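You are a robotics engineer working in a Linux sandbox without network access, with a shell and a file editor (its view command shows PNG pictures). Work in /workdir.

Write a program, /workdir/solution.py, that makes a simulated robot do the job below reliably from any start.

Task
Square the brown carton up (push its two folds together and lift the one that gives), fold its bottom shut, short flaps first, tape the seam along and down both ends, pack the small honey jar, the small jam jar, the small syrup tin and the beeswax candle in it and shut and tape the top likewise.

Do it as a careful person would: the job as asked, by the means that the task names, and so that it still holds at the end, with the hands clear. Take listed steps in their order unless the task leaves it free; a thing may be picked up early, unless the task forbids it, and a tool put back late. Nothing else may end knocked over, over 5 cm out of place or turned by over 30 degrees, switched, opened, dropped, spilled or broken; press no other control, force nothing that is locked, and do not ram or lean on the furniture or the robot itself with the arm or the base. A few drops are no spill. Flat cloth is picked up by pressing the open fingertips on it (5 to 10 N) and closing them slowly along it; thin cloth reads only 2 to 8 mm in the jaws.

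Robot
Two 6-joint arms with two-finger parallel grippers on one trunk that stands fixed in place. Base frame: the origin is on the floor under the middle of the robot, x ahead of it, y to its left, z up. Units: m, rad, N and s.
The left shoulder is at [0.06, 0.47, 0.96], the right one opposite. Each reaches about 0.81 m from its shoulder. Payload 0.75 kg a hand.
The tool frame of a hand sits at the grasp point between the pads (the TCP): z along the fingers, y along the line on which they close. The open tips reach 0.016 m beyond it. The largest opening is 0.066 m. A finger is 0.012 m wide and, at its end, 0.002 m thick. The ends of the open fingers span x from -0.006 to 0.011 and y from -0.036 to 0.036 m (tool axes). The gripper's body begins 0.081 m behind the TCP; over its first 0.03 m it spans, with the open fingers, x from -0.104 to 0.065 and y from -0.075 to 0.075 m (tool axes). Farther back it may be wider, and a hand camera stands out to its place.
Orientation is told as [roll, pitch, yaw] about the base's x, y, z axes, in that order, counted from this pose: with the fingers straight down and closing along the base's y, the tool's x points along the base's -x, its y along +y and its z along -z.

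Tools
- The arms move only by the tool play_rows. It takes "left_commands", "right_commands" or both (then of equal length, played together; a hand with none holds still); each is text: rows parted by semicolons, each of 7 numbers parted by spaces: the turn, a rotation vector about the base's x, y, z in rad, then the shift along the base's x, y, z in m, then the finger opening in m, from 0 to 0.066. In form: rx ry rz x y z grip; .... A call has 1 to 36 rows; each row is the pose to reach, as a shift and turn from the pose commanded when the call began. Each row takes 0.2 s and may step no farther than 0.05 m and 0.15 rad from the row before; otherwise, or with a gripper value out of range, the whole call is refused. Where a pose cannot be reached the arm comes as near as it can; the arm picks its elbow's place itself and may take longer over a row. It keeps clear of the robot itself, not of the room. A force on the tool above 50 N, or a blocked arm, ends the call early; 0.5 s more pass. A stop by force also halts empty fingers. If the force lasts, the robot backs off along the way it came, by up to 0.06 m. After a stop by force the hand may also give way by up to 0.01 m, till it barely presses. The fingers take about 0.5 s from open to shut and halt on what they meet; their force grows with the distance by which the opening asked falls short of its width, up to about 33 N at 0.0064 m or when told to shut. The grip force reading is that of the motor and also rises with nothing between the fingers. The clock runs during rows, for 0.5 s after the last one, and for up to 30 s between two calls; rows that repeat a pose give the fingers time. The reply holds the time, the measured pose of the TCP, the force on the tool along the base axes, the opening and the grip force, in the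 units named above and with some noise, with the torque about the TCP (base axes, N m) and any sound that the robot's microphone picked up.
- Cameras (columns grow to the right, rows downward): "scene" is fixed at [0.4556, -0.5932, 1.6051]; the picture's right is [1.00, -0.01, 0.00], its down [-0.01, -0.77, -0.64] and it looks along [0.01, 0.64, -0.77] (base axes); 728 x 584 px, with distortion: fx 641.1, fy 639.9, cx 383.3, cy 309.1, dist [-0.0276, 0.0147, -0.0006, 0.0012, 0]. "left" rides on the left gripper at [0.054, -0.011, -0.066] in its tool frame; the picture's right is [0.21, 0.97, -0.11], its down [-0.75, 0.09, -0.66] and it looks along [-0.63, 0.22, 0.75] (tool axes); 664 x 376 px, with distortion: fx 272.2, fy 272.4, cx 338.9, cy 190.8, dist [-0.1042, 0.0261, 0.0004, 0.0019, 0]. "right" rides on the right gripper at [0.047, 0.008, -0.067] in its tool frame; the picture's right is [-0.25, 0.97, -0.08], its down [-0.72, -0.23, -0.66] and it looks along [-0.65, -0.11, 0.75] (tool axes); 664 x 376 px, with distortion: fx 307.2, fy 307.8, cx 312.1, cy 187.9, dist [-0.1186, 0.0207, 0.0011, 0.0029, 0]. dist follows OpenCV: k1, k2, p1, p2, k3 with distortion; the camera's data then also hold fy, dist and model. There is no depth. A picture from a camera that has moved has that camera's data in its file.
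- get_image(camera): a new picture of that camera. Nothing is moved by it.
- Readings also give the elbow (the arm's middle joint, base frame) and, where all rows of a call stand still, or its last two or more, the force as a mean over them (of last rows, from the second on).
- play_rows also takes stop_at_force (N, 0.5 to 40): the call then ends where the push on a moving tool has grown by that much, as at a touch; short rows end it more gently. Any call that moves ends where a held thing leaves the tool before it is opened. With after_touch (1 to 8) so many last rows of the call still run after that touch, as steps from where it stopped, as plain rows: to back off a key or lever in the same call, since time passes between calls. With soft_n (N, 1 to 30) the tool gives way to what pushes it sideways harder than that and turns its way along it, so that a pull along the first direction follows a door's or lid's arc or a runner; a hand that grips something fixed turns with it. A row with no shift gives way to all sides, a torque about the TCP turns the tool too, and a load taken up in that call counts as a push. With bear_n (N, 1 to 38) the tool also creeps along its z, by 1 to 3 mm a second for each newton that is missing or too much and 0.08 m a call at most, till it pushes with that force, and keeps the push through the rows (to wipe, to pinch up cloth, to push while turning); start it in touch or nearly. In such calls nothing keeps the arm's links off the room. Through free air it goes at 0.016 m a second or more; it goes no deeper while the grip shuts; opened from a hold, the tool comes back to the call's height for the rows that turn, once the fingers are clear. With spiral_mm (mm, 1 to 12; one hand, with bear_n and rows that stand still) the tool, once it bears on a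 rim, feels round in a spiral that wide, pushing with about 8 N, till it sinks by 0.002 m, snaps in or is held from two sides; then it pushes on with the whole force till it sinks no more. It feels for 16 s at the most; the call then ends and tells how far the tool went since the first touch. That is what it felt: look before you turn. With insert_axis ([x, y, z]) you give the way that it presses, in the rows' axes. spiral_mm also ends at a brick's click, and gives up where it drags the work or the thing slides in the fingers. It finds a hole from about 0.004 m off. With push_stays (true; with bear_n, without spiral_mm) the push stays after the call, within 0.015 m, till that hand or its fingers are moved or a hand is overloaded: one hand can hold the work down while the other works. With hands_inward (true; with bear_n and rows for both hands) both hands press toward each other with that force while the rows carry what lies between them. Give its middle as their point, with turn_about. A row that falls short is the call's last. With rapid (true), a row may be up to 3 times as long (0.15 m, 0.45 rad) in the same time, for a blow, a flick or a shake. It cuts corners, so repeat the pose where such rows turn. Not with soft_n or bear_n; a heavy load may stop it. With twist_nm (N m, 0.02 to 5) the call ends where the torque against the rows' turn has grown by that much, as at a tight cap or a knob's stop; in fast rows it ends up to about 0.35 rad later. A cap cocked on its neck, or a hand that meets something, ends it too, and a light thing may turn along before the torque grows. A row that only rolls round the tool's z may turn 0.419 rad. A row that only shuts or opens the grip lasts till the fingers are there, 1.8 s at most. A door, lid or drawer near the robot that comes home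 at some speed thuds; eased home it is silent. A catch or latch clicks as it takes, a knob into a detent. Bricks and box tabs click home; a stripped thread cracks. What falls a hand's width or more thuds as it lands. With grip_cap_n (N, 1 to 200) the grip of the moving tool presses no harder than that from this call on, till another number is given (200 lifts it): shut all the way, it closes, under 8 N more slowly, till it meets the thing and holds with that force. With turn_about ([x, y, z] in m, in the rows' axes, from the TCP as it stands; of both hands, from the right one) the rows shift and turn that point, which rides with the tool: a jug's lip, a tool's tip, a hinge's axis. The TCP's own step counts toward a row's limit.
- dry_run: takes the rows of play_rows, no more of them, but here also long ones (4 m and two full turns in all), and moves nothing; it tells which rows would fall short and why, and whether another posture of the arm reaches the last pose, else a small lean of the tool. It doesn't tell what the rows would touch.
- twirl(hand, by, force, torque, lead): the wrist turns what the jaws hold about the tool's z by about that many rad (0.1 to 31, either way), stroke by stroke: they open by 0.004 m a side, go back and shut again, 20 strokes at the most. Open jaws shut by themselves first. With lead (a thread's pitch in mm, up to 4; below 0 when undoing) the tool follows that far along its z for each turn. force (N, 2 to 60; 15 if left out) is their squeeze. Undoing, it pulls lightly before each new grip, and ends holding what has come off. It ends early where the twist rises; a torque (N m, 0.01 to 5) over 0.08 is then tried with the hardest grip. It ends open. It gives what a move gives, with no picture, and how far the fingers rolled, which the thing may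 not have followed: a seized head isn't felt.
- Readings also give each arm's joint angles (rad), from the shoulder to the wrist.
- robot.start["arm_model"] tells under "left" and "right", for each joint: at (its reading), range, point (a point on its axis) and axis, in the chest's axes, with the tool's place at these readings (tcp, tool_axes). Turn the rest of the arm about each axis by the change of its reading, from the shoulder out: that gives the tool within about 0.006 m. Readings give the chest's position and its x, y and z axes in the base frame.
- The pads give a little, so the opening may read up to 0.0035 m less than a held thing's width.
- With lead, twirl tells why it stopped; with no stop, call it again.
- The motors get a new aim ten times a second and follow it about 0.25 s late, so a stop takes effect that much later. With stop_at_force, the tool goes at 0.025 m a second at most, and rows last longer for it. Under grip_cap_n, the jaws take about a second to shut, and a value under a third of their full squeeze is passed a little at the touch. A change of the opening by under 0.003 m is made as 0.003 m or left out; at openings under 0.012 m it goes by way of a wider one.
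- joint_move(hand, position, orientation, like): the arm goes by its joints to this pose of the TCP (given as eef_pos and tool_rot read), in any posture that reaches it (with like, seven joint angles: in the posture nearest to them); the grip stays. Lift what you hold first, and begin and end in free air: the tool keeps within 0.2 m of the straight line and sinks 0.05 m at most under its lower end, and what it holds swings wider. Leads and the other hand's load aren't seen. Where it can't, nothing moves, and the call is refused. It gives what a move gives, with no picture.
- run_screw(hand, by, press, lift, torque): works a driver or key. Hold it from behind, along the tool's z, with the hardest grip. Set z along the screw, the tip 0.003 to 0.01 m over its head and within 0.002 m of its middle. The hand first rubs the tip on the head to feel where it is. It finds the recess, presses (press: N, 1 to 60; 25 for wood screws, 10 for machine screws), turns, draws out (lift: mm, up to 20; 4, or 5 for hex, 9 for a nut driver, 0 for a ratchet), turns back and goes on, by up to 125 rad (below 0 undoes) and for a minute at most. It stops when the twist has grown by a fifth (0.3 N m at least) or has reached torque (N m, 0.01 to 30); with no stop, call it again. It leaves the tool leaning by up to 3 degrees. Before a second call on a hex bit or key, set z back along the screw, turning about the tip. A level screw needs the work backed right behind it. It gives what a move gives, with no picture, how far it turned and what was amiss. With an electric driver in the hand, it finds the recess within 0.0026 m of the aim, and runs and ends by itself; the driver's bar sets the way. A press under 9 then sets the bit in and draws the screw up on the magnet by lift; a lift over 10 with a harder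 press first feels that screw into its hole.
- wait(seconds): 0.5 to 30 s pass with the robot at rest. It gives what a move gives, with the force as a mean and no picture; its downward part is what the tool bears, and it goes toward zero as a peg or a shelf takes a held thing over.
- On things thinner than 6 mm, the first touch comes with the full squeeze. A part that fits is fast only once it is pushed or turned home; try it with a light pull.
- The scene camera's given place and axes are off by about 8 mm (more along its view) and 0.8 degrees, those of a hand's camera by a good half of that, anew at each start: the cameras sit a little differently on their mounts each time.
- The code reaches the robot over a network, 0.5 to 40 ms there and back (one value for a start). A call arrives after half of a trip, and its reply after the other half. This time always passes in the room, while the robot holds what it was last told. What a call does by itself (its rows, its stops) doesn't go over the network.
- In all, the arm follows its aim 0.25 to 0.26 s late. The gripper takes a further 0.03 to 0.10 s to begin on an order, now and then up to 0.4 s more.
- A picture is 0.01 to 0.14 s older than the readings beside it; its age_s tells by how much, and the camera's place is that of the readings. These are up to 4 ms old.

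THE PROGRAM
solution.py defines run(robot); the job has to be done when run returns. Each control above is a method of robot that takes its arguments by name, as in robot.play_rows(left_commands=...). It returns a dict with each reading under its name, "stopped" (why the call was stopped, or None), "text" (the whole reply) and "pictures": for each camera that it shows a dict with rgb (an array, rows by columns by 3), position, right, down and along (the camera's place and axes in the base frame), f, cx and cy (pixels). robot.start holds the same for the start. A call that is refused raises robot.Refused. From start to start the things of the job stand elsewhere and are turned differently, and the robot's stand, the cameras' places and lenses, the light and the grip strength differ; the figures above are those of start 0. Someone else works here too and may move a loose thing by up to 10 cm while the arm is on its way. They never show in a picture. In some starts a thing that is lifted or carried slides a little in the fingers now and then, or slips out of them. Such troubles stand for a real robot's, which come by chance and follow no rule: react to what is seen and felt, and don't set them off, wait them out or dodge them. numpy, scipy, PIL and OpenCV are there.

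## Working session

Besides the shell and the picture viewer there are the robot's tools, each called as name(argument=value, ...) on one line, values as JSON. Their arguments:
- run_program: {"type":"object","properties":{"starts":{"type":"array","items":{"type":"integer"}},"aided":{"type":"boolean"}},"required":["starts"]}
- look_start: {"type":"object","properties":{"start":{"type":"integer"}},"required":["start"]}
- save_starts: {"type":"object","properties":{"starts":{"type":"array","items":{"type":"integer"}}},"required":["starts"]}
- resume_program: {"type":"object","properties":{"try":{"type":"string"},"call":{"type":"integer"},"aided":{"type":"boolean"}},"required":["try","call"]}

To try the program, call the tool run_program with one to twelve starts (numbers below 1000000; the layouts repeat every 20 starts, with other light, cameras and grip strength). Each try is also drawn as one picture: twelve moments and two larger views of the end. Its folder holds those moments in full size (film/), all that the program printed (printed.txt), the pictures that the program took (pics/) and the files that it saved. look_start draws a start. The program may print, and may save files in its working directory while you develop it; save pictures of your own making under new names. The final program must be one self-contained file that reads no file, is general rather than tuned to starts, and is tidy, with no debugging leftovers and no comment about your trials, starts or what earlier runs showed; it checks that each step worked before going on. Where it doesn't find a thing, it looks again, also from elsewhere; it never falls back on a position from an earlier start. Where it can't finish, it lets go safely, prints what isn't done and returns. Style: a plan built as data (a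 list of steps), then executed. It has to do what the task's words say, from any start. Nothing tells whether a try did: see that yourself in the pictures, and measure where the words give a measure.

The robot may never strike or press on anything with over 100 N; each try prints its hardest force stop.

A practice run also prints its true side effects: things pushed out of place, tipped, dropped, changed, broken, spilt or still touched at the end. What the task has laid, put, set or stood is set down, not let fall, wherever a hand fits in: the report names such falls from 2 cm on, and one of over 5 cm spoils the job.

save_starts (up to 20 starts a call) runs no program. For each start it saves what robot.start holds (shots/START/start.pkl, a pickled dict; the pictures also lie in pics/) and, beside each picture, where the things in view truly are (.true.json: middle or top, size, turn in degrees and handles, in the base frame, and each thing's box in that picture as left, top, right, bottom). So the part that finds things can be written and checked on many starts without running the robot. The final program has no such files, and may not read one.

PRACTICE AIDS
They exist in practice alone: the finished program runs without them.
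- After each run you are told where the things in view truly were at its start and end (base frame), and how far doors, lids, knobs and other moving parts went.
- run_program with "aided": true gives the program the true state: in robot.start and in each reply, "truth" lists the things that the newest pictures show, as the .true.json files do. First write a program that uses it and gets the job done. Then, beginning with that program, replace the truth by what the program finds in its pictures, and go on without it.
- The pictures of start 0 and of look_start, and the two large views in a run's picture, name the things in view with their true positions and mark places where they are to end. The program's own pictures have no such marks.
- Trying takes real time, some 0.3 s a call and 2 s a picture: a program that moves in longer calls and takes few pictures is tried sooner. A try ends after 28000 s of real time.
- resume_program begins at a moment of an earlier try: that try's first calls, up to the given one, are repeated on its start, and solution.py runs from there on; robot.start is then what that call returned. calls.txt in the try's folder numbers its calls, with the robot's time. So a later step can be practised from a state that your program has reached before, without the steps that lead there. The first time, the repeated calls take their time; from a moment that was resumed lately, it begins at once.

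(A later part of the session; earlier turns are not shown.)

```bash
cd /workdir/dev; cat p4_carton.py p7_job.py
```

```text
# ---------------------------------------------------------------- the opened carton

HALF_WIDTH, HALF_LENGTH, HALF_HEIGHT, FLAP, CARD = 0.0868, 0.1218, 0.0505, 0.0866, 0.0035
SHORT_HINGE = 0.0467
LONG_FLAPS, SHORT_FLAPS = [0, 2], [1, 3]


class Carton:
    """The opened carton. Its frame is at its middle, y along the seam and z toward the flaps that are worked on.

    Sides 0 to 3 face +x, +y, -x and -y. A flap's angle counts inward from upright.
    """

    def __init__(self, place):
        self.place = np.array(place, float)
        self.shear = np.zeros(1)
        self.flaps = np.zeros(4)
        self.lying = False
        self.on_flaps = True

    @property
    def frame(self):
        return table_frame(self.place) @ self.tipped(0 if self.lying else 90)

    def tipped(self, degrees):
        """Its frame over the table when it is raised so far from lying on its near wall."""
        side, end = HALF_WIDTH * math.cos(self.shear[0]) + CARD / 2, HALF_HEIGHT + (FLAP if self.on_flaps else CARD / 2)
        return Pose(Z * (side * math.cos(rad(degrees)) + end * math.sin(rad(degrees))), spin(Y, degrees - 90))

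    @property
    def skew(self):
        """How far the shear has shifted the far wall."""
        return HALF_WIDTH * vec(math.cos(self.shear[0]) - 1, math.sin(self.shear[0]), 0)

    def hinge(self, side):
        """The middle of a flap's hinge, half the hinge as a vector, and the way inward."""
        across_carton = HALF_WIDTH * vec(math.cos(self.shear[0]), math.sin(self.shear[0]), 0)
        middle, half = (across_carton, Y * HALF_LENGTH) if side in LONG_FLAPS else (Y * HALF_LENGTH, -across_carton)
        sign = 1 if side < 2 else -1
        height = HALF_HEIGHT if side in LONG_FLAPS else SHORT_HINGE
        return middle * sign + Z * height, half * sign, unit(np.cross(Z, half * sign))

    def on_flap(self, side, degrees, reach, off=0.0, along=0.0):
        """A point off the outer face of a flap at this angle, that far from its hinge."""
        middle, half, inward = self.hinge(side)
        c, s = math.cos(rad(degrees)), math.sin(rad(degrees))
        return middle + unit(half) * along + reach * (c * Z + s * inward) + off * (s * Z - c * inward)

    def flap_through(self, side, point):
        """The angle of the flap whose outer face touches the point, and the point's distance from the hinge."""
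        middle, _, inward = self.hinge(side)
        across_hinge, up = (point - middle) @ inward, (point - middle)[2]
        reach = math.hypot(across_hinge, up)
        return deg(math.atan2(across_hinge, up) + 0.003 / reach), reach

    def resistance(self, side, point, extra=0.0):
        """The force at this point that bends the flap from where it rests to there."""
        angle, reach = self.flap_through(side, point)
        rest = deg(self.flaps[side])
        torque = np.interp(angle, (rest, 15 + 1.5 * rest), (0, 0.28 if side in LONG_FLAPS else 0.2)) + extra
        return (self.on_flap(side, angle, 0, -1) - self.on_flap(side, angle, 0)) * torque / reach

    def panels(self):
        """Walls, then flaps, each as its middle and two half sides in the base frame."""
        walls, flaps = [], []
        depth = HALF_HEIGHT + FLAP * self.on_flaps
        for side, angle in enumerate(self.flaps):
            middle, half, inward = self.hinge(side)
            up = Z * (middle[2] + depth - 0.004 * (self.on_flaps and side in SHORT_FLAPS)) / 2
            out = (math.cos(angle) * Z + math.sin(angle) * inward) * FLAP / 2
            walls.append((middle - up, half, up))
            flaps.append((middle + out, half - unit(half) * 0.0038, out))
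        frame = self.frame
        return np.array(walls + flaps) @ frame.R.T + np.outer((1, 0, 0), frame.p)

    def solids(self):
        return [Solid(Pose(middle, np.column_stack([unit(a), unit(b), unit(np.cross(a, b))])), (norm(a), norm(b), CARD / 2))
                for middle, a, b in self.panels()]


# ---------------------------------------------------------------- the job

def path_of(arm, beats):
    return [point for beat in beats.values() for point in beat.get(arm, ())]


def standing(frame, shear=0.0, on_flaps=True):
    carton = Carton(np.r_[frame.p, rad(heading(frame.R[:, 0]))])
    carton.shear[0], carton.on_flaps = rad(shear), on_flaps
    return carton


class Job(Worker):

    def workplace(self, azimuth, y):
        """A frame on the table for the carton, its seam at this azimuth, as near to the robot as the table's edge allows."""
        for x in np.arange(0.41, 0.53, 0.005):
            frame = Pose((x, y, self.level), spin(Z, azimuth - 90))
            if self.table.distance(frame @ ring(0.095, -0.1)).max() < 0:
                break
        return frame

    def squaring(self, x, stop_turn=0, pry_turn=0, pry_tilt=32):
        """The moves that open the flat carton out; x is where along the folds the hands work."""
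        left, right = self.arms
        frame = self.flat.frame @ Pose(X * x)

        def stop(y, z):
            return frame @ Pose((0, y, z), aim(-90 + stop_turn, 42, -90))

        def pry(y, z, angle=0):
            return frame @ Pose((0, y, z), aim(90 + pry_turn, np.interp(angle, (55, 116), (32, pry_tilt)), 90)) @ Pose(Y * OPEN / 2)

        def lift(*stages):
            return [pry(-0.12 - radius * math.cos(rad(angle)), CARD + radius * math.sin(rad(angle)), angle) for angle, radius in stages]

        return {"ready": {left: [(stop(0.127, 0.03), 0.0)], right: [(pry(-0.296, 0.03), OPEN)]},
                "down": {left: [stop(0.127, 0.002)], right: [pry(-0.296, 0.0102)]},
                "touch": {left: [stop(0.122, 0.002)], right: [pry(-0.289, 0.0102)]},
                "crack": {left: [stop(0.122, 0.002)], right: lift((8, 0.169), (16, 0.169), (24, 0.169))},
                "lift": {left: [stop(0.123, 0.002)], right: lift((40, 0.169), (55, 0.169))},
                "erect": {left: [stop(0.125, 0.001)], right: lift((70, 0.16), (82, 0.159), (96, 0.158))},
                "give way": {left: [stop(0.155, 0.04), (stop(0.27, 0.12), OPEN)]},
                "overbend": {right: lift((106, 0.157), (116, 0.157), (125, 0.159), (131, 0.161), (131, 0.161), (131, 0.161),
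                                         (122, 0.17), (109, 0.176), (96, 0.18), (88, 0.21))}}

    def crack_open(self, beats, force, rises):
        """Pushes the folds together at the level of their creases and lifts the right one; tells whether the walls gave."""
        left, right = self.arms
        for arm, [(pose, opening)] in beats["ready"].items():
            self.travel(arm, pose, opening)
        starts = {arm: beats["down"][arm][0] + Z * rise for arm, rise in zip(self.arms, rises)}
        self.go({arm: [pose + Z * 0.002] * 2 for arm, pose in starts.items()}, step=0.012)
        self.settle(starts, 0.0008, 4)
        trims = {arm: Z * (rise + (arm.goal.p - arm.pose.p)[2]) for arm, rise in zip(self.arms, rises)}; self.say("down", F=self.flat.frame)
        for name, push in (("touch", 1), ("touch", 4), ("touch", force), ("crack", force), ("lift", 7)):
            inward = unit(beats[name][right][-1] @ (Y * -OPEN / 2) - beats[name][left][-1].p)
            self.go({arm: [arm.pressing(pose, (inward * arm.side - Z * 0.18) * push) + trims[arm] for pose in path + path[-1:]]
                     for arm, path in beats[name].items()}, step=0.007); self.say(name, F=self.flat.frame)
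        _, across_folds, height = (left.pose.p - right.pose @ (Y * -OPEN / 2)) @ self.flat.frame.R
        self.look(*self.arms, "scene"); note("radius", math.hypot(across_folds - 0.24, height))
        return abs(math.hypot(across_folds - 0.24, height) - 0.171) < 0.009

    def square_up(self):
        left, right = self.arms
        x, *pry = self.easiest(right, lambda x, *pry: path_of(right, self.squaring(x, 0, *pry)),
                               variants((0, -0.025, 0.025), (0, 12, -12, 24, -24), (32, 45, 58)))
        stop = self.easiest(left, lambda *stop: path_of(left, self.squaring(x, *stop)), variants((0, 12, -12, 24, 36)))
        beats = self.squaring(x, *stop, *pry)
        self.make_room(np.vstack([self.sweep(arm, path_of(arm, beats))[1] for arm in self.arms] + [self.working_room(),
                                 np.c_[self.flat.frame @ stroke((-0.12, 0.12, 0.02), (0.12, 0.12, 0.02), 16), [0.02] * 16]]))
        self.mark("parked")
        if not self.crack_open(beats, 22, (0, 0)):
            raise Trouble("neither fold gives")
        flat, self.flat.place = self.flat.frame, None
        for name, beat in list(beats.items())[5:]:
            self.go(beat, step=0.03 if name == "give way" else 0.014); self.say(name, F=flat)
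        self.carton = standing(flat @ Pose(Y * -0.035), -24)
        self.carton.lying = True

    def working_room(self):
        """Balls that cover the table where the carton is worked on."""
        spots = lattice(np.linspace(-0.07, 0.07, 4), np.linspace(-0.17, 0.17, 8), [0.04]).reshape(-1, 3)
        frames = [self.workplace(azimuth, y) for azimuth, y in ((90, -0.02), (109, -0.045), (128, -0.07))]
        return np.vstack([np.c_[frame @ spots, np.full(len(spots), 0.045)] for frame in frames])

    def inspect(self, *arms):
        target = self.carton.frame @ (Z * 0.04)
        views = [view for arm in arms or self.arms for view in self.look_at(arm, target, 0.33)] + self.look("scene")
        self.track(views)

    def work(self, arm, path, tag, **options):
        self.go({arm: path + path[-1:]}, **{"step": 0.012, "turn": 0.1, **options}); self.say(tag, F=self.carton.frame)
        self.track(self.look(*self.arms, "scene"), peek=True)

    def pinch(self, arm, pose, opening, *then):
        self.travel(arm, backed(pose, 0.05), opening)
        self.go({arm: [pose, pose, *then] + [0.0] * 4}, step=0.015); self.say("pinch %.4f" % arm.width, [arm], F=self.carton.frame)
        if not 0.001 < arm.width < 0.006:
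            raise Trouble("the fingers missed the flap")

    def let_go(self, arm):
        self.go({arm: [0.04] * 3 + [backed(arm.goal, 0.05)]}, step=0.02)

    def stand_up(self):
        """Takes the lying carton by its upper bottom flap and tips it onto its top flaps; the hand keeps hold of it."""
        right, lying = self.right, self.carton
        self.inspect()

        def tipping(tilt, y, azimuth):
            grip = Pose(lying.on_flap(0, 0, FLAP - 0.025, 0, -0.05), aim(90, tilt))
            end = self.workplace(azimuth, y) @ Pose(-lying.skew)
            path = [table_frame(lying.place).blend(end, (angle - 20) / 70) @ lying.tipped(angle) @ grip for angle in range(20, 91, 10)]
            astride = Pose(lying.frame @ grip.p, path[0].R)
            return [backed(astride, 0.05), astride, *path, backed(path[-1], 0.05)]

        tilt, y, azimuth = self.easiest(right, tipping, variants((20, 10, 30, 0), (-0.06, -0.09, -0.12, -0.15), (100, 90)))
        _, astride, raised, *path, _ = tipping(tilt, y, azimuth)
        self.pinch(right, astride, OPEN, 0.016, 0.016, raised)
        self.carton = standing(self.workplace(azimuth, y) @ Pose(-lying.skew), deg(lying.shear[0]))
        self.work(right, path, "tipped")

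    def bend(self, arm, side, path, holder=None, extra=0.0):
        """Moves the fingertips along the path over a flap, with the push that its crease takes; the holder pushes back."""
        frame = self.carton.frame
        forces = [frame.R @ self.carton.resistance(side, frame.inv() @ pose.p, extra) for pose in path]
        paths = {arm: [arm.pressing(pose, force) for pose, force in zip(path, forces)]}
        if holder:
            paths[holder] = [holder.pressing(self.holds[holder], force * (-0.7, -0.7, 0)) for force in forces]
        self.go({arm: path + path[-1:] for arm, path in paths.items()}, step=0.01); self.say("bend", F=frame)
        self.track(self.look(*self.arms, "scene"), peek=True)

    def fold_first(self):
        """With the right hand holding the far flap, folds the left short flap so far in that it stays down."""
        left, right = self.arms
        self.inspect(left)
        clearance = 0.03 + HALF_WIDTH * max(0, -math.tan(self.carton.shear[0]))
        carton = standing(table_frame(self.carton.place) @ Pose(self.carton.skew), 0, self.carton.on_flaps)

        def push(angle, off=0.003):
            reach, tilt = (np.interp(angle, (40, 80, 125, 145), values) for values in ((0.063, 0.043, 0.043, 0.04), (42, 42, 42, 24)))
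            return carton.frame @ Pose(carton.on_flap(1, angle, reach, off, -0.033), aim(-90, tilt))

        self.travel(left, push(0, clearance), OPEN)
        self.carton, self.holds = carton, {right: right.goal}
        self.go({left: [push(0)]}, step=0.01)
        self.bend(left, 1, [push(15), push(30)], right)
        self.go({left: [0.0] * 2})
        for angles in ((45, 60, 75, 90), (105, 120, 133, 145)):
            self.bend(left, 1, [push(angle) for angle in angles], right)
        self.bend(left, 1, [push(145)], right, 0.2)
        self.go({left: [push(120), push(90), push(80, 0.04)], right: [self.holds[right]]}, step=0.02)
        carton.flaps[1] = rad(87)

    def fold_rest(self):
        left, right = self.arms
        carton = standing(self.workplace(128, -0.07), 0, self.carton.on_flaps)
        carton.flaps = self.carton.flaps

        def gripped(frame, angle=0):
            return frame @ Pose(carton.hinge(0)[0], spin(Y, -angle)) @ Pose((0, 0.07, 0.01), aim(-90, 41))

        def short(turn, tilt, x):
            return [carton.frame @ Pose(carton.on_flap(3, angle, np.interp(angle, (40, 80), (0.063, 0.045)), 0.003, x), aim(90 + turn, tilt))
                    for angle in (-25, 0, 15, 30, 45, 60, 75, 90)]

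        def near(turn, tilt):
            return [carton.frame @ Pose(carton.on_flap(2, angle, 0.065, 0.003, 0.02), aim(turn, tilt)) for angle in (-25, *range(0, 91, 15))]

        def far(turn, tilt):
            return [carton.frame @ Pose(carton.on_flap(0, angle, np.interp(angle, (45, 90), (0.06, 0.042)), 0.003, 0.02), aim(turn, tilt))
                    for angle in (-5, *range(15, 91, 15))]

        def seam(height):
            return carton.frame @ Pose((0.003, 0.035, HALF_HEIGHT + height), aim(-90, 42))

        self.pinch(left, gripped(self.carton.frame), 0.04)
        self.let_go(right)
        self.travel(right, mirrored(right, *REST))
        self.carton = carton
        self.work(left, [gripped(carton.frame)], "dragged", step=0.01, turn=0.06)
        self.holds = {left: left.goal}
        self.go({right: [0.0]})
        first, *path = short(*self.easiest(right, short, variants((0, -15, -30), (45, 55), (0.03, 0.015)), carton.solids()[4:7]))
        self.travel(right, first)
        self.bend(right, 3, path, left)
        self.work(left, [gripped(carton.frame, angle) for angle in (15, 30, 45)], "far 45")
        carton.flaps[:] = np.radians([45, 87, 0, 87])
        self.go({right: [backed(path[-1], 0.05)]})
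        first, backing, *path = near(*self.easiest(right, near, variants((27, 45, 10, 65), (38, 28))))
        self.travel(right, first)
        self.go({left: [gripped(carton.frame, 25)], right: [backing]}, step=0.012)
        self.go({left: [0.04] * 3 + [left.goal + carton.frame.R @ vec(0, 0.07, 0.02)]}, step=0.02)
        carton.flaps[0] = rad(25)
        self.go({left: [0.0]}); self.say("let go", F=carton.frame)
        first, *folding = far(*self.easiest(left, far, variants((-103, -90, -115), (38, 45, 30))))
        self.travel(left, first)
        self.bend(left, 0, folding)
        self.go({left: [left.pressing(folding[-1], Z * -22)]}, step=0.012); self.say("pressed", F=carton.frame)
        self.bend(right, 2, path[:2])
        self.bend(right, 2, path[2:])
        carton.flaps[:] = rad(90)
        self.work(left, [folding[-1] + Z * 0.006, (seam(0.014), 0.04), seam(0.014), seam(0.004), left.pressing(seam(0.004), Z * -22)], "held")
        self.work(right, [backed(path[-1], 0.06)], "free")
```

```bash
cd /workdir/dev; cat p1_sight.py p2_flat.py p5_robot.py
```

```text
# ---------------------------------------------------------------- cameras

CARD_TONE = vec(0.19, 0.31, 0.15)


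class Camera:
    """A camera, and what is learnt about it: how it truly sits and in what tone it shows the card."""

    def __init__(self, name, arm=None):
        self.name, self.arm = name, arm
        self.errors = np.zeros(6)
        self.cast = np.zeros(3)


class View:
    """One picture, and where it was taken from."""

    def __init__(self, camera, picture):
        self.camera = camera
        u, _, v = np.linalg.svd(np.column_stack([picture["right"], picture["down"], picture["along"]]))
        self.mount = Pose(picture["position"], u @ v)
        if camera.arm:
            self.mount, self.q = camera.arm.reading.inv() @ self.mount, camera.arm.q
        self.focus = vec(picture["f"], picture.get("fy", picture["f"]))
        self.centre = vec(picture["cx"], picture["cy"])
        self.lens = np.array(picture.get("dist", np.zeros(5)), float)
        self.rgb = np.asarray(picture["rgb"])
        self.smooth = cv2.GaussianBlur(self.rgb.astype(np.float32), (0, 0), 0.8)
        self.size = vec(*self.rgb.shape[1::-1])
        self.free = None

    @property
    def pose(self):
        arm, errors = self.camera.arm, self.camera.errors
        holder = arm.place(self.q) @ TIP.inv() if arm else Pose()
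        return holder @ self.mount @ Pose(errors[:3], rotv(errors[3:]))

    def project(self, points, pose=None):
        """Pixels of the points; far outside the picture for those beside or behind the camera."""
        local = (pose or self.pose).inv() @ points
        ahead = local[..., 2] > 0.4 * np.linalg.norm(local, axis=-1)
        x, y = np.moveaxis(local[..., :2] / np.where(ahead, local[..., 2], 1.0)[..., None], -1, 0)
        k1, k2, p1, p2, k3 = self.lens
        r = x * x + y * y
        swell = 1 + r * (k1 + r * (k2 + r * k3))
        bent = np.stack([x * swell + 2 * p1 * x * y + p2 * (r + 2 * x * x),
                         y * swell + 2 * p2 * x * y + p1 * (r + 2 * y * y)], -1)
        return np.where(ahead[..., None], bent * self.focus + self.centre, -1e4)

    def holds(self, pixels):
        return np.all((pixels > 2) & (pixels < self.size - 3), axis=-1)

    def shows(self, pixels):
        """Whether the pixels lie in the picture and off the robot, which is the grey that reaches in from its border."""
        if self.free is None:
            tones = self.tones(lattice(*map(np.arange, self.size)))
            grey = (greyness(tones) & (tones[..., 2] < 0.15)).astype(np.uint8)
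            _, patches = cv2.connectedComponents(np.pad(cv2.morphologyEx(grey, cv2.MORPH_OPEN, np.ones((5, 5))), 1, constant_values=1))
            self.free = cv2.dilate((patches == patches[0, 0]).astype(np.uint8), np.ones((7, 7)))[1:-1, 1:-1] == 0
        return self.free[tuple(np.moveaxis(np.clip(pixels + 0.5, 0, self.size - 1).astype(int), -1, 0))]

    def colours(self, pixels):
        flat = pixels.reshape(-1, 2).astype(np.float32)
        rows = np.resize(flat, (len(flat) // 256 + 1, 256, 2))
        colours = cv2.remap(self.smooth, rows, None, cv2.INTER_LINEAR, borderMode=cv2.BORDER_REPLICATE)
        return colours.reshape(-1, 3)[:len(flat)].reshape(*pixels.shape[:-1], 3)

    def tones(self, pixels):
        """Logs of red over green, of green over blue and of the brightness, without the camera's cast."""
        red, green, blue = np.moveaxis(np.log(self.colours(pixels) + 4), -1, 0)
        return np.stack([red - green, green - blue, green - math.log(128)], -1) - self.camera.cast


def cardness(tones):
    """How much the tones look like card that faces up, from 0 to 1."""
    off = (tones - CARD_TONE) / vec(0.035, 0.04, 0.25)
    return np.exp(-0.5 * np.sum(off * off, axis=-1) ** 2)


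def greyness(tones):
    """Whether the tones may be the robot's own."""
    return np.hypot(tones[..., 0], tones[..., 1]) < 0.15


def lattice(*axes):
    return np.stack(np.meshgrid(*axes, indexing="ij"), -1)


def adjust(unknowns, misses, rounds=2):
    """Robust least squares, in place. Unknowns are (values, expected values, spreads); misses count in their spreads."""
    for _ in range(rounds):
        base, slopes = misses(), []
        for values, _, spreads in unknowns:
            for i, spread in enumerate(spreads):
                values[i] += spread * 1e-3
                slopes.append((misses() - base) * 1e3)
                values[i] -= spread * 1e-3
        slopes = np.array(slopes)
        weighted = slopes / (1 + (2 * base) ** 2)
        drift = np.concatenate([(values - expected) / spreads for values, expected, spreads in unknowns])
        steps = np.linalg.solve(weighted @ slopes.T + np.eye(len(drift)), -weighted @ base - drift)
        for values, _, spreads in unknowns:
            values += steps[:len(values)] * spreads
            steps = steps[len(values):]


# ---------------------------------------------------------------- the flat carton, and calibration on it

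TABLE_GUESS = 0.74
ARM_SPREAD = np.r_[np.radians([1, 0.5, 0.5, 3, 2, 2, 0.5, 0.5, 0.5]), 0.003, 0.003, 0.003]
HAND_CAMERA_SPREAD = np.r_[0.003, 0.003, 0.006, [rad(0.3)] * 3]
SCENE_CAMERA_SPREAD = np.r_[0.005, 0.005, 0.01, [rad(0.5)] * 3]


def flat_outline():
    """Points on the upper edges of the flat carton and the ways out from them, in the frame of its lowest wall."""
    edges = [((-0.045, -0.29), (0.045, -0.29), -Y), ((-0.045, 0.12), (0.045, 0.12), Y)]
    for s in (-1, 1):
        edges += [((0.137 * s, -0.28), (0.137 * s, -0.06), X * s), ((0.1333 * s, -0.04), (0.1333 * s, 0.11), X * s),
                  ((0.06 * s, -0.288), (0.128 * s, -0.288), -Y), ((0.06 * s, 0.118), (0.125 * s, 0.118), Y),
                  ((0.06 * s, -0.052), (0.128 * s, -0.052), Y)]
    points = [(x, y, np.interp(y, (-0.29, -0.051, -0.049, 0.12), (0.0131, 0.0134, 0.013, 0.0077)), *out)
              for a, b, out in edges for x, y in np.linspace(a, b, round(norm(np.subtract(a, b)) / 0.012) + 1)]
    return np.hsplit(np.array(points), 2)


def table_frame(place):
    x, y, z, yaw = place
    return Pose((x, y, z), rotv(Z * yaw))


def across(view, points, along, out):
    """Pixels of edge points, and unit steps in the picture across the edge toward its outside."""
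    pose = view.pose
    pixels = view.project(points, pose)
    run = view.project(points + along * 1e-4, pose) - pixels
    normals = run[:, ::-1] * (1, -1) / (np.linalg.norm(run, axis=1, keepdims=True) + 1e-12)
    outward = np.sum((view.project(points + out * 1e-4, pose) - pixels) * normals, axis=1, keepdims=True)
    return pixels, normals * np.sign(outward)


def learn_cast(camera, views):
    """The card is the one large patch of even light brown ahead of the robot; its tone tells the camera's cast."""
    grid = lattice(np.arange(0.25, 0.65, 0.01), np.arange(-0.3, 0.3, 0.01), [TABLE_GUESS]).reshape(-1, 3)
    samples = []
    for view in views:
        pixels = view.project(grid)
        samples.append(view.tones(pixels[view.holds(pixels)]) + camera.cast - CARD_TONE)
    samples = np.vstack(samples)
    samples = samples[np.all(np.abs(samples) < (0.17, 0.15, 0.3), axis=1)]
    if len(samples) < 100:
        return False
    scaled = samples / (0.012, 0.012, 0.12)
    crowd = max((np.sum((scaled - trial) ** 2, axis=1) < 1 for trial in scaled[::len(scaled) // 100]), key=np.sum)
    camera.cast = samples[crowd].mean(axis=0)
    return crowd.sum() > 80


def rough_flat(views):
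    """Slides and turns the flat carton's rectangle over a map of where the pictures show card."""
    cell = 0.01
    grid = lattice(np.arange(0.1, 0.85, cell), np.arange(-0.55, 0.55, cell), [TABLE_GUESS + 0.01])[:, :, 0]
    card, seen = np.zeros(grid.shape[:2]), np.zeros(grid.shape[:2])
    for view in views:
        pixels = view.project(grid)
        tones = view.tones(pixels)
        shown = view.holds(pixels) & ~greyness(tones)
        card += shown * cardness(tones)
        seen += shown
    votes = (card - 0.4 * seen) / (seen + 1)
    window = lattice(np.arange(-26, 27) * cell, np.arange(-26, 27) * cell, [0])[:, :, 0]
    best = (-1, None)
    for yaw in range(-88, 90, 4):
        inside = np.all(np.abs(window @ spin(Z, yaw)) < (0.135, 0.205, 1), axis=-1)
        score = cv2.filter2D(votes, -1, inside / inside.sum(), borderType=cv2.BORDER_CONSTANT)
        if score.max() > best[0]:
            middle = grid[np.unravel_index(score.argmax(), score.shape)]
            best = (score.max(), np.r_[middle + spin(Z, yaw) @ vec(0, 0.085, -0.01), rad(yaw)])
    return best


def flat_edges(view, frame, reach):
    """Where the card ends in the picture, within reach of each point of the outline."""
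    points, out = flat_outline()
    world, out = frame @ points, out @ frame.R.T
    pixels, normals = across(view, world, np.cross(out, Z), out)
    scale = np.sum((view.project(world + out * 1e-3) - pixels) * normals, axis=1) / 1e-3
    offsets = np.linspace(-1, 1, 61) * (reach * scale + 5)[:, None]
    line = pixels[:, None] + offsets[..., None] * normals[:, None]
    tones = view.tones(line)
    card = cardness(tones) * view.holds(line)
    end = np.cumsum(card - 0.5, axis=1).argmax(axis=1)
    rough = line[np.arange(len(line)), end]
    close = rough[:, None] + np.arange(-3.5, 3.6, 0.25)[:, None] * normals[:, None]
    light = np.exp(view.tones(close)[..., 2])
    drop = light[:, :-4] - light[:, 4:]
    found = close[np.arange(len(line)), drop.argmax(axis=1) + 2]
    beyond = found[:, None] + vec(3, 5, 8)[:, None] * normals[:, None]
    good = (view.holds(pixels) & view.holds(beyond).all(axis=1) & (end > 5) & (end < 58) & (drop.max(axis=1) > 0.04)
            & (cardness(view.tones(found - 4 * normals)) > 0.5) & ~greyness(view.tones(beyond)).any(axis=1) & (scale > 250))
    if reach > 0.008:
        good &= np.abs(points[:, 1] + 0.052) > 1e-4
    cut_face = np.sum((view.project(world - Z * 0.004) - pixels) * normals, axis=1).clip(0)
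    return points[good], found[good], (normals / np.hypot(1.5 + reach * scale / 2, cut_face)[:, None])[good]


def calibrate(views, place, reaches=(0.06, 0.04, 0.02, 0.01, 0.005, 0.002, 0.0, 0.0)):
    """Fits the arms' and cameras' errors and the flat carton's place to its outline in all the views."""
    unknowns = [(place, np.r_[place[:2], TABLE_GUESS, place[3]], vec(0.1, 0.1, 0.01, 0.5))]
    for camera in dict.fromkeys(view.camera for view in views):
        unknowns.append((camera.errors, 0, HAND_CAMERA_SPREAD if camera.arm else SCENE_CAMERA_SPREAD))
        if camera.arm:
            unknowns.append((camera.arm.errors, 0, ARM_SPREAD))

    def misses():
        frame = table_frame(place)
        return np.concatenate([np.sum((view.project(frame @ points) - found) * weights, axis=1)
                               for view, (points, found, weights) in zip(views, edges)])

    for reach in reaches:
        edges = [flat_edges(view, table_frame(place), reach) for view in views]
        adjust(unknowns, misses)
    return edges, misses()


# ---------------------------------------------------------------- keeping clear

FINGER_BALLS = vec((0, 0, -0.005, 0.005), (0, 0.003, -0.025, 0.011), (0, 0.006, -0.05, 0.016), (0, 0.008, -0.075, 0.022))
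HAND_BALLS = vec((0, -0.058, -0.103, 0.018), (0, -0.025, -0.103, 0.022), (0, 0.025, -0.103, 0.022), (0, 0.058, -0.103, 0.018),
                 (-0.088, 0, -0.131, 0.03), (-0.05, 0, -0.145, 0.022), (0.048, 0, -0.085, 0.018),
                 (0, 0, -0.135, 0.036), (0, 0, -0.18, 0.036), (0, 0, -0.216, 0.036))
STAND = Solid(Pose((0, 0, 0.4)), (0.18, 0.62, 0.435))


def carried(balls, pose):
    return np.column_stack([pose @ balls[:, :3], balls[:, 3]])


def hand_balls(pose, opening):
    """The hand as rows of (x, y, z, radius)."""
    finger = FINGER_BALLS + (0, opening / 2, 0, 0)
    return carried(np.vstack([finger, finger * (1, -1, 1, 1), HAND_BALLS]), pose)


def arm_balls(arm, q, opening):
    """The hand, what it holds, and the links."""
    pose = arm.place(q)
    wrist = pose @ vec(0, 0, -0.216)
    elbow = arm.shoulder + rotv(Z * q[0]) @ vec(math.sin(q[1] + CRANK), 0, math.cos(q[1] + CRANK)) * UPPER_ARM
    links = np.column_stack([stroke(wrist, elbow, 7)[1:], np.full(6, 0.034)])
    return np.vstack([hand_balls(pose, opening), carried(arm.bulk, pose), links])


def gaps(balls, solids):
    """How near the balls come to each solid."""
    return np.array([np.min(solid.distance(balls[:, :3]) - balls[:, 3]) for solid in solids])


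def gap(balls, solids):
    return gaps(balls, solids).min(initial=1.0)


class Balls:
    """Balls as an obstacle."""

    def __init__(self, balls):
        self.balls = balls

    def distance(self, points):
        return np.min(np.linalg.norm(points[:, None] - self.balls[:, :3], axis=-1) - self.balls[:, 3], axis=1)


def ease(arm, pose, near=RELAXED):
    """How far the joints stay from their ends, and the wrist from straight, at this pose; below 0 it is out of reach."""
    q = arm.joints(pose, near)
    return min(np.min(q - JOINT_LOW), np.min(JOINT_HIGH - q), q[4] * np.sign(near[4]) - LEAST_BEND - 0.04)


def route(arm, end, opening, solids, margin=0.02):
    """Postures that lead the arm from its aim to the end posture by straight ways of the joints, clear of the solids."""
    start = arm.q_sent
    needed = np.minimum.reduce([gaps(arm_balls(arm, q, opening), solids) - 0.004 for q in (start, end)] + [np.full(len(solids), margin)])
    stops = []
    for q in (start, end):
        pose = arm.place(q)
        inward = unit((arm.shoulder - pose.p) * (1, 1, 0))
        for shift in (pose.R[:, 2] * -0.05, Z * 0.04, Z * 0.1 + inward * 0.02, Z * 0.18 + inward * 0.06, Z * 0.1 + inward * 0.12,
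                      Z * 0.26 + inward * 0.12):
            stops.append(arm.joints(pose + shift, q))
        stops += [np.r_[q[0], lift, elbow, q[3:]] for lift, elbow in ((-0.6, 2.1), (-0.4, 1.6), (-0.9, 2.0))]
    nodes = [start, end] + [q for q in stops if np.all((q > JOINT_LOW) & (q < JOINT_HIGH)) and q[4] * np.sign(start[4]) > 0.2]

    def is_clear(a, b):
        between = np.linspace(a, b, 3 + int(np.sum(np.abs(b - a) * JOINT_SWEEP) / 0.02))
        return np.all(gaps(np.vstack([arm_balls(arm, q, opening) for q in between]), solids) >= needed)

    def length(i, j):
        return norm((nodes[i] - nodes[j]) * JOINT_SWEEP) + 0.02

    queue, reached = [(0.0, 0.0, [0])], set()
    while queue:
        _, so_far, path = heapq.heappop(queue)
        if path[-1] in reached or (len(path) > 1 and not is_clear(nodes[path[-2]], nodes[path[-1]])):
            continue
        if path[-1] == 1:
            return [nodes[i] for i in path[1:]]
        reached.add(path[-1])
        for i in set(range(len(nodes))) - reached:
            heapq.heappush(queue, (so_far + length(path[-1], i) + length(i, 1), so_far + length(path[-1], i), path + [i]))
    return None
```

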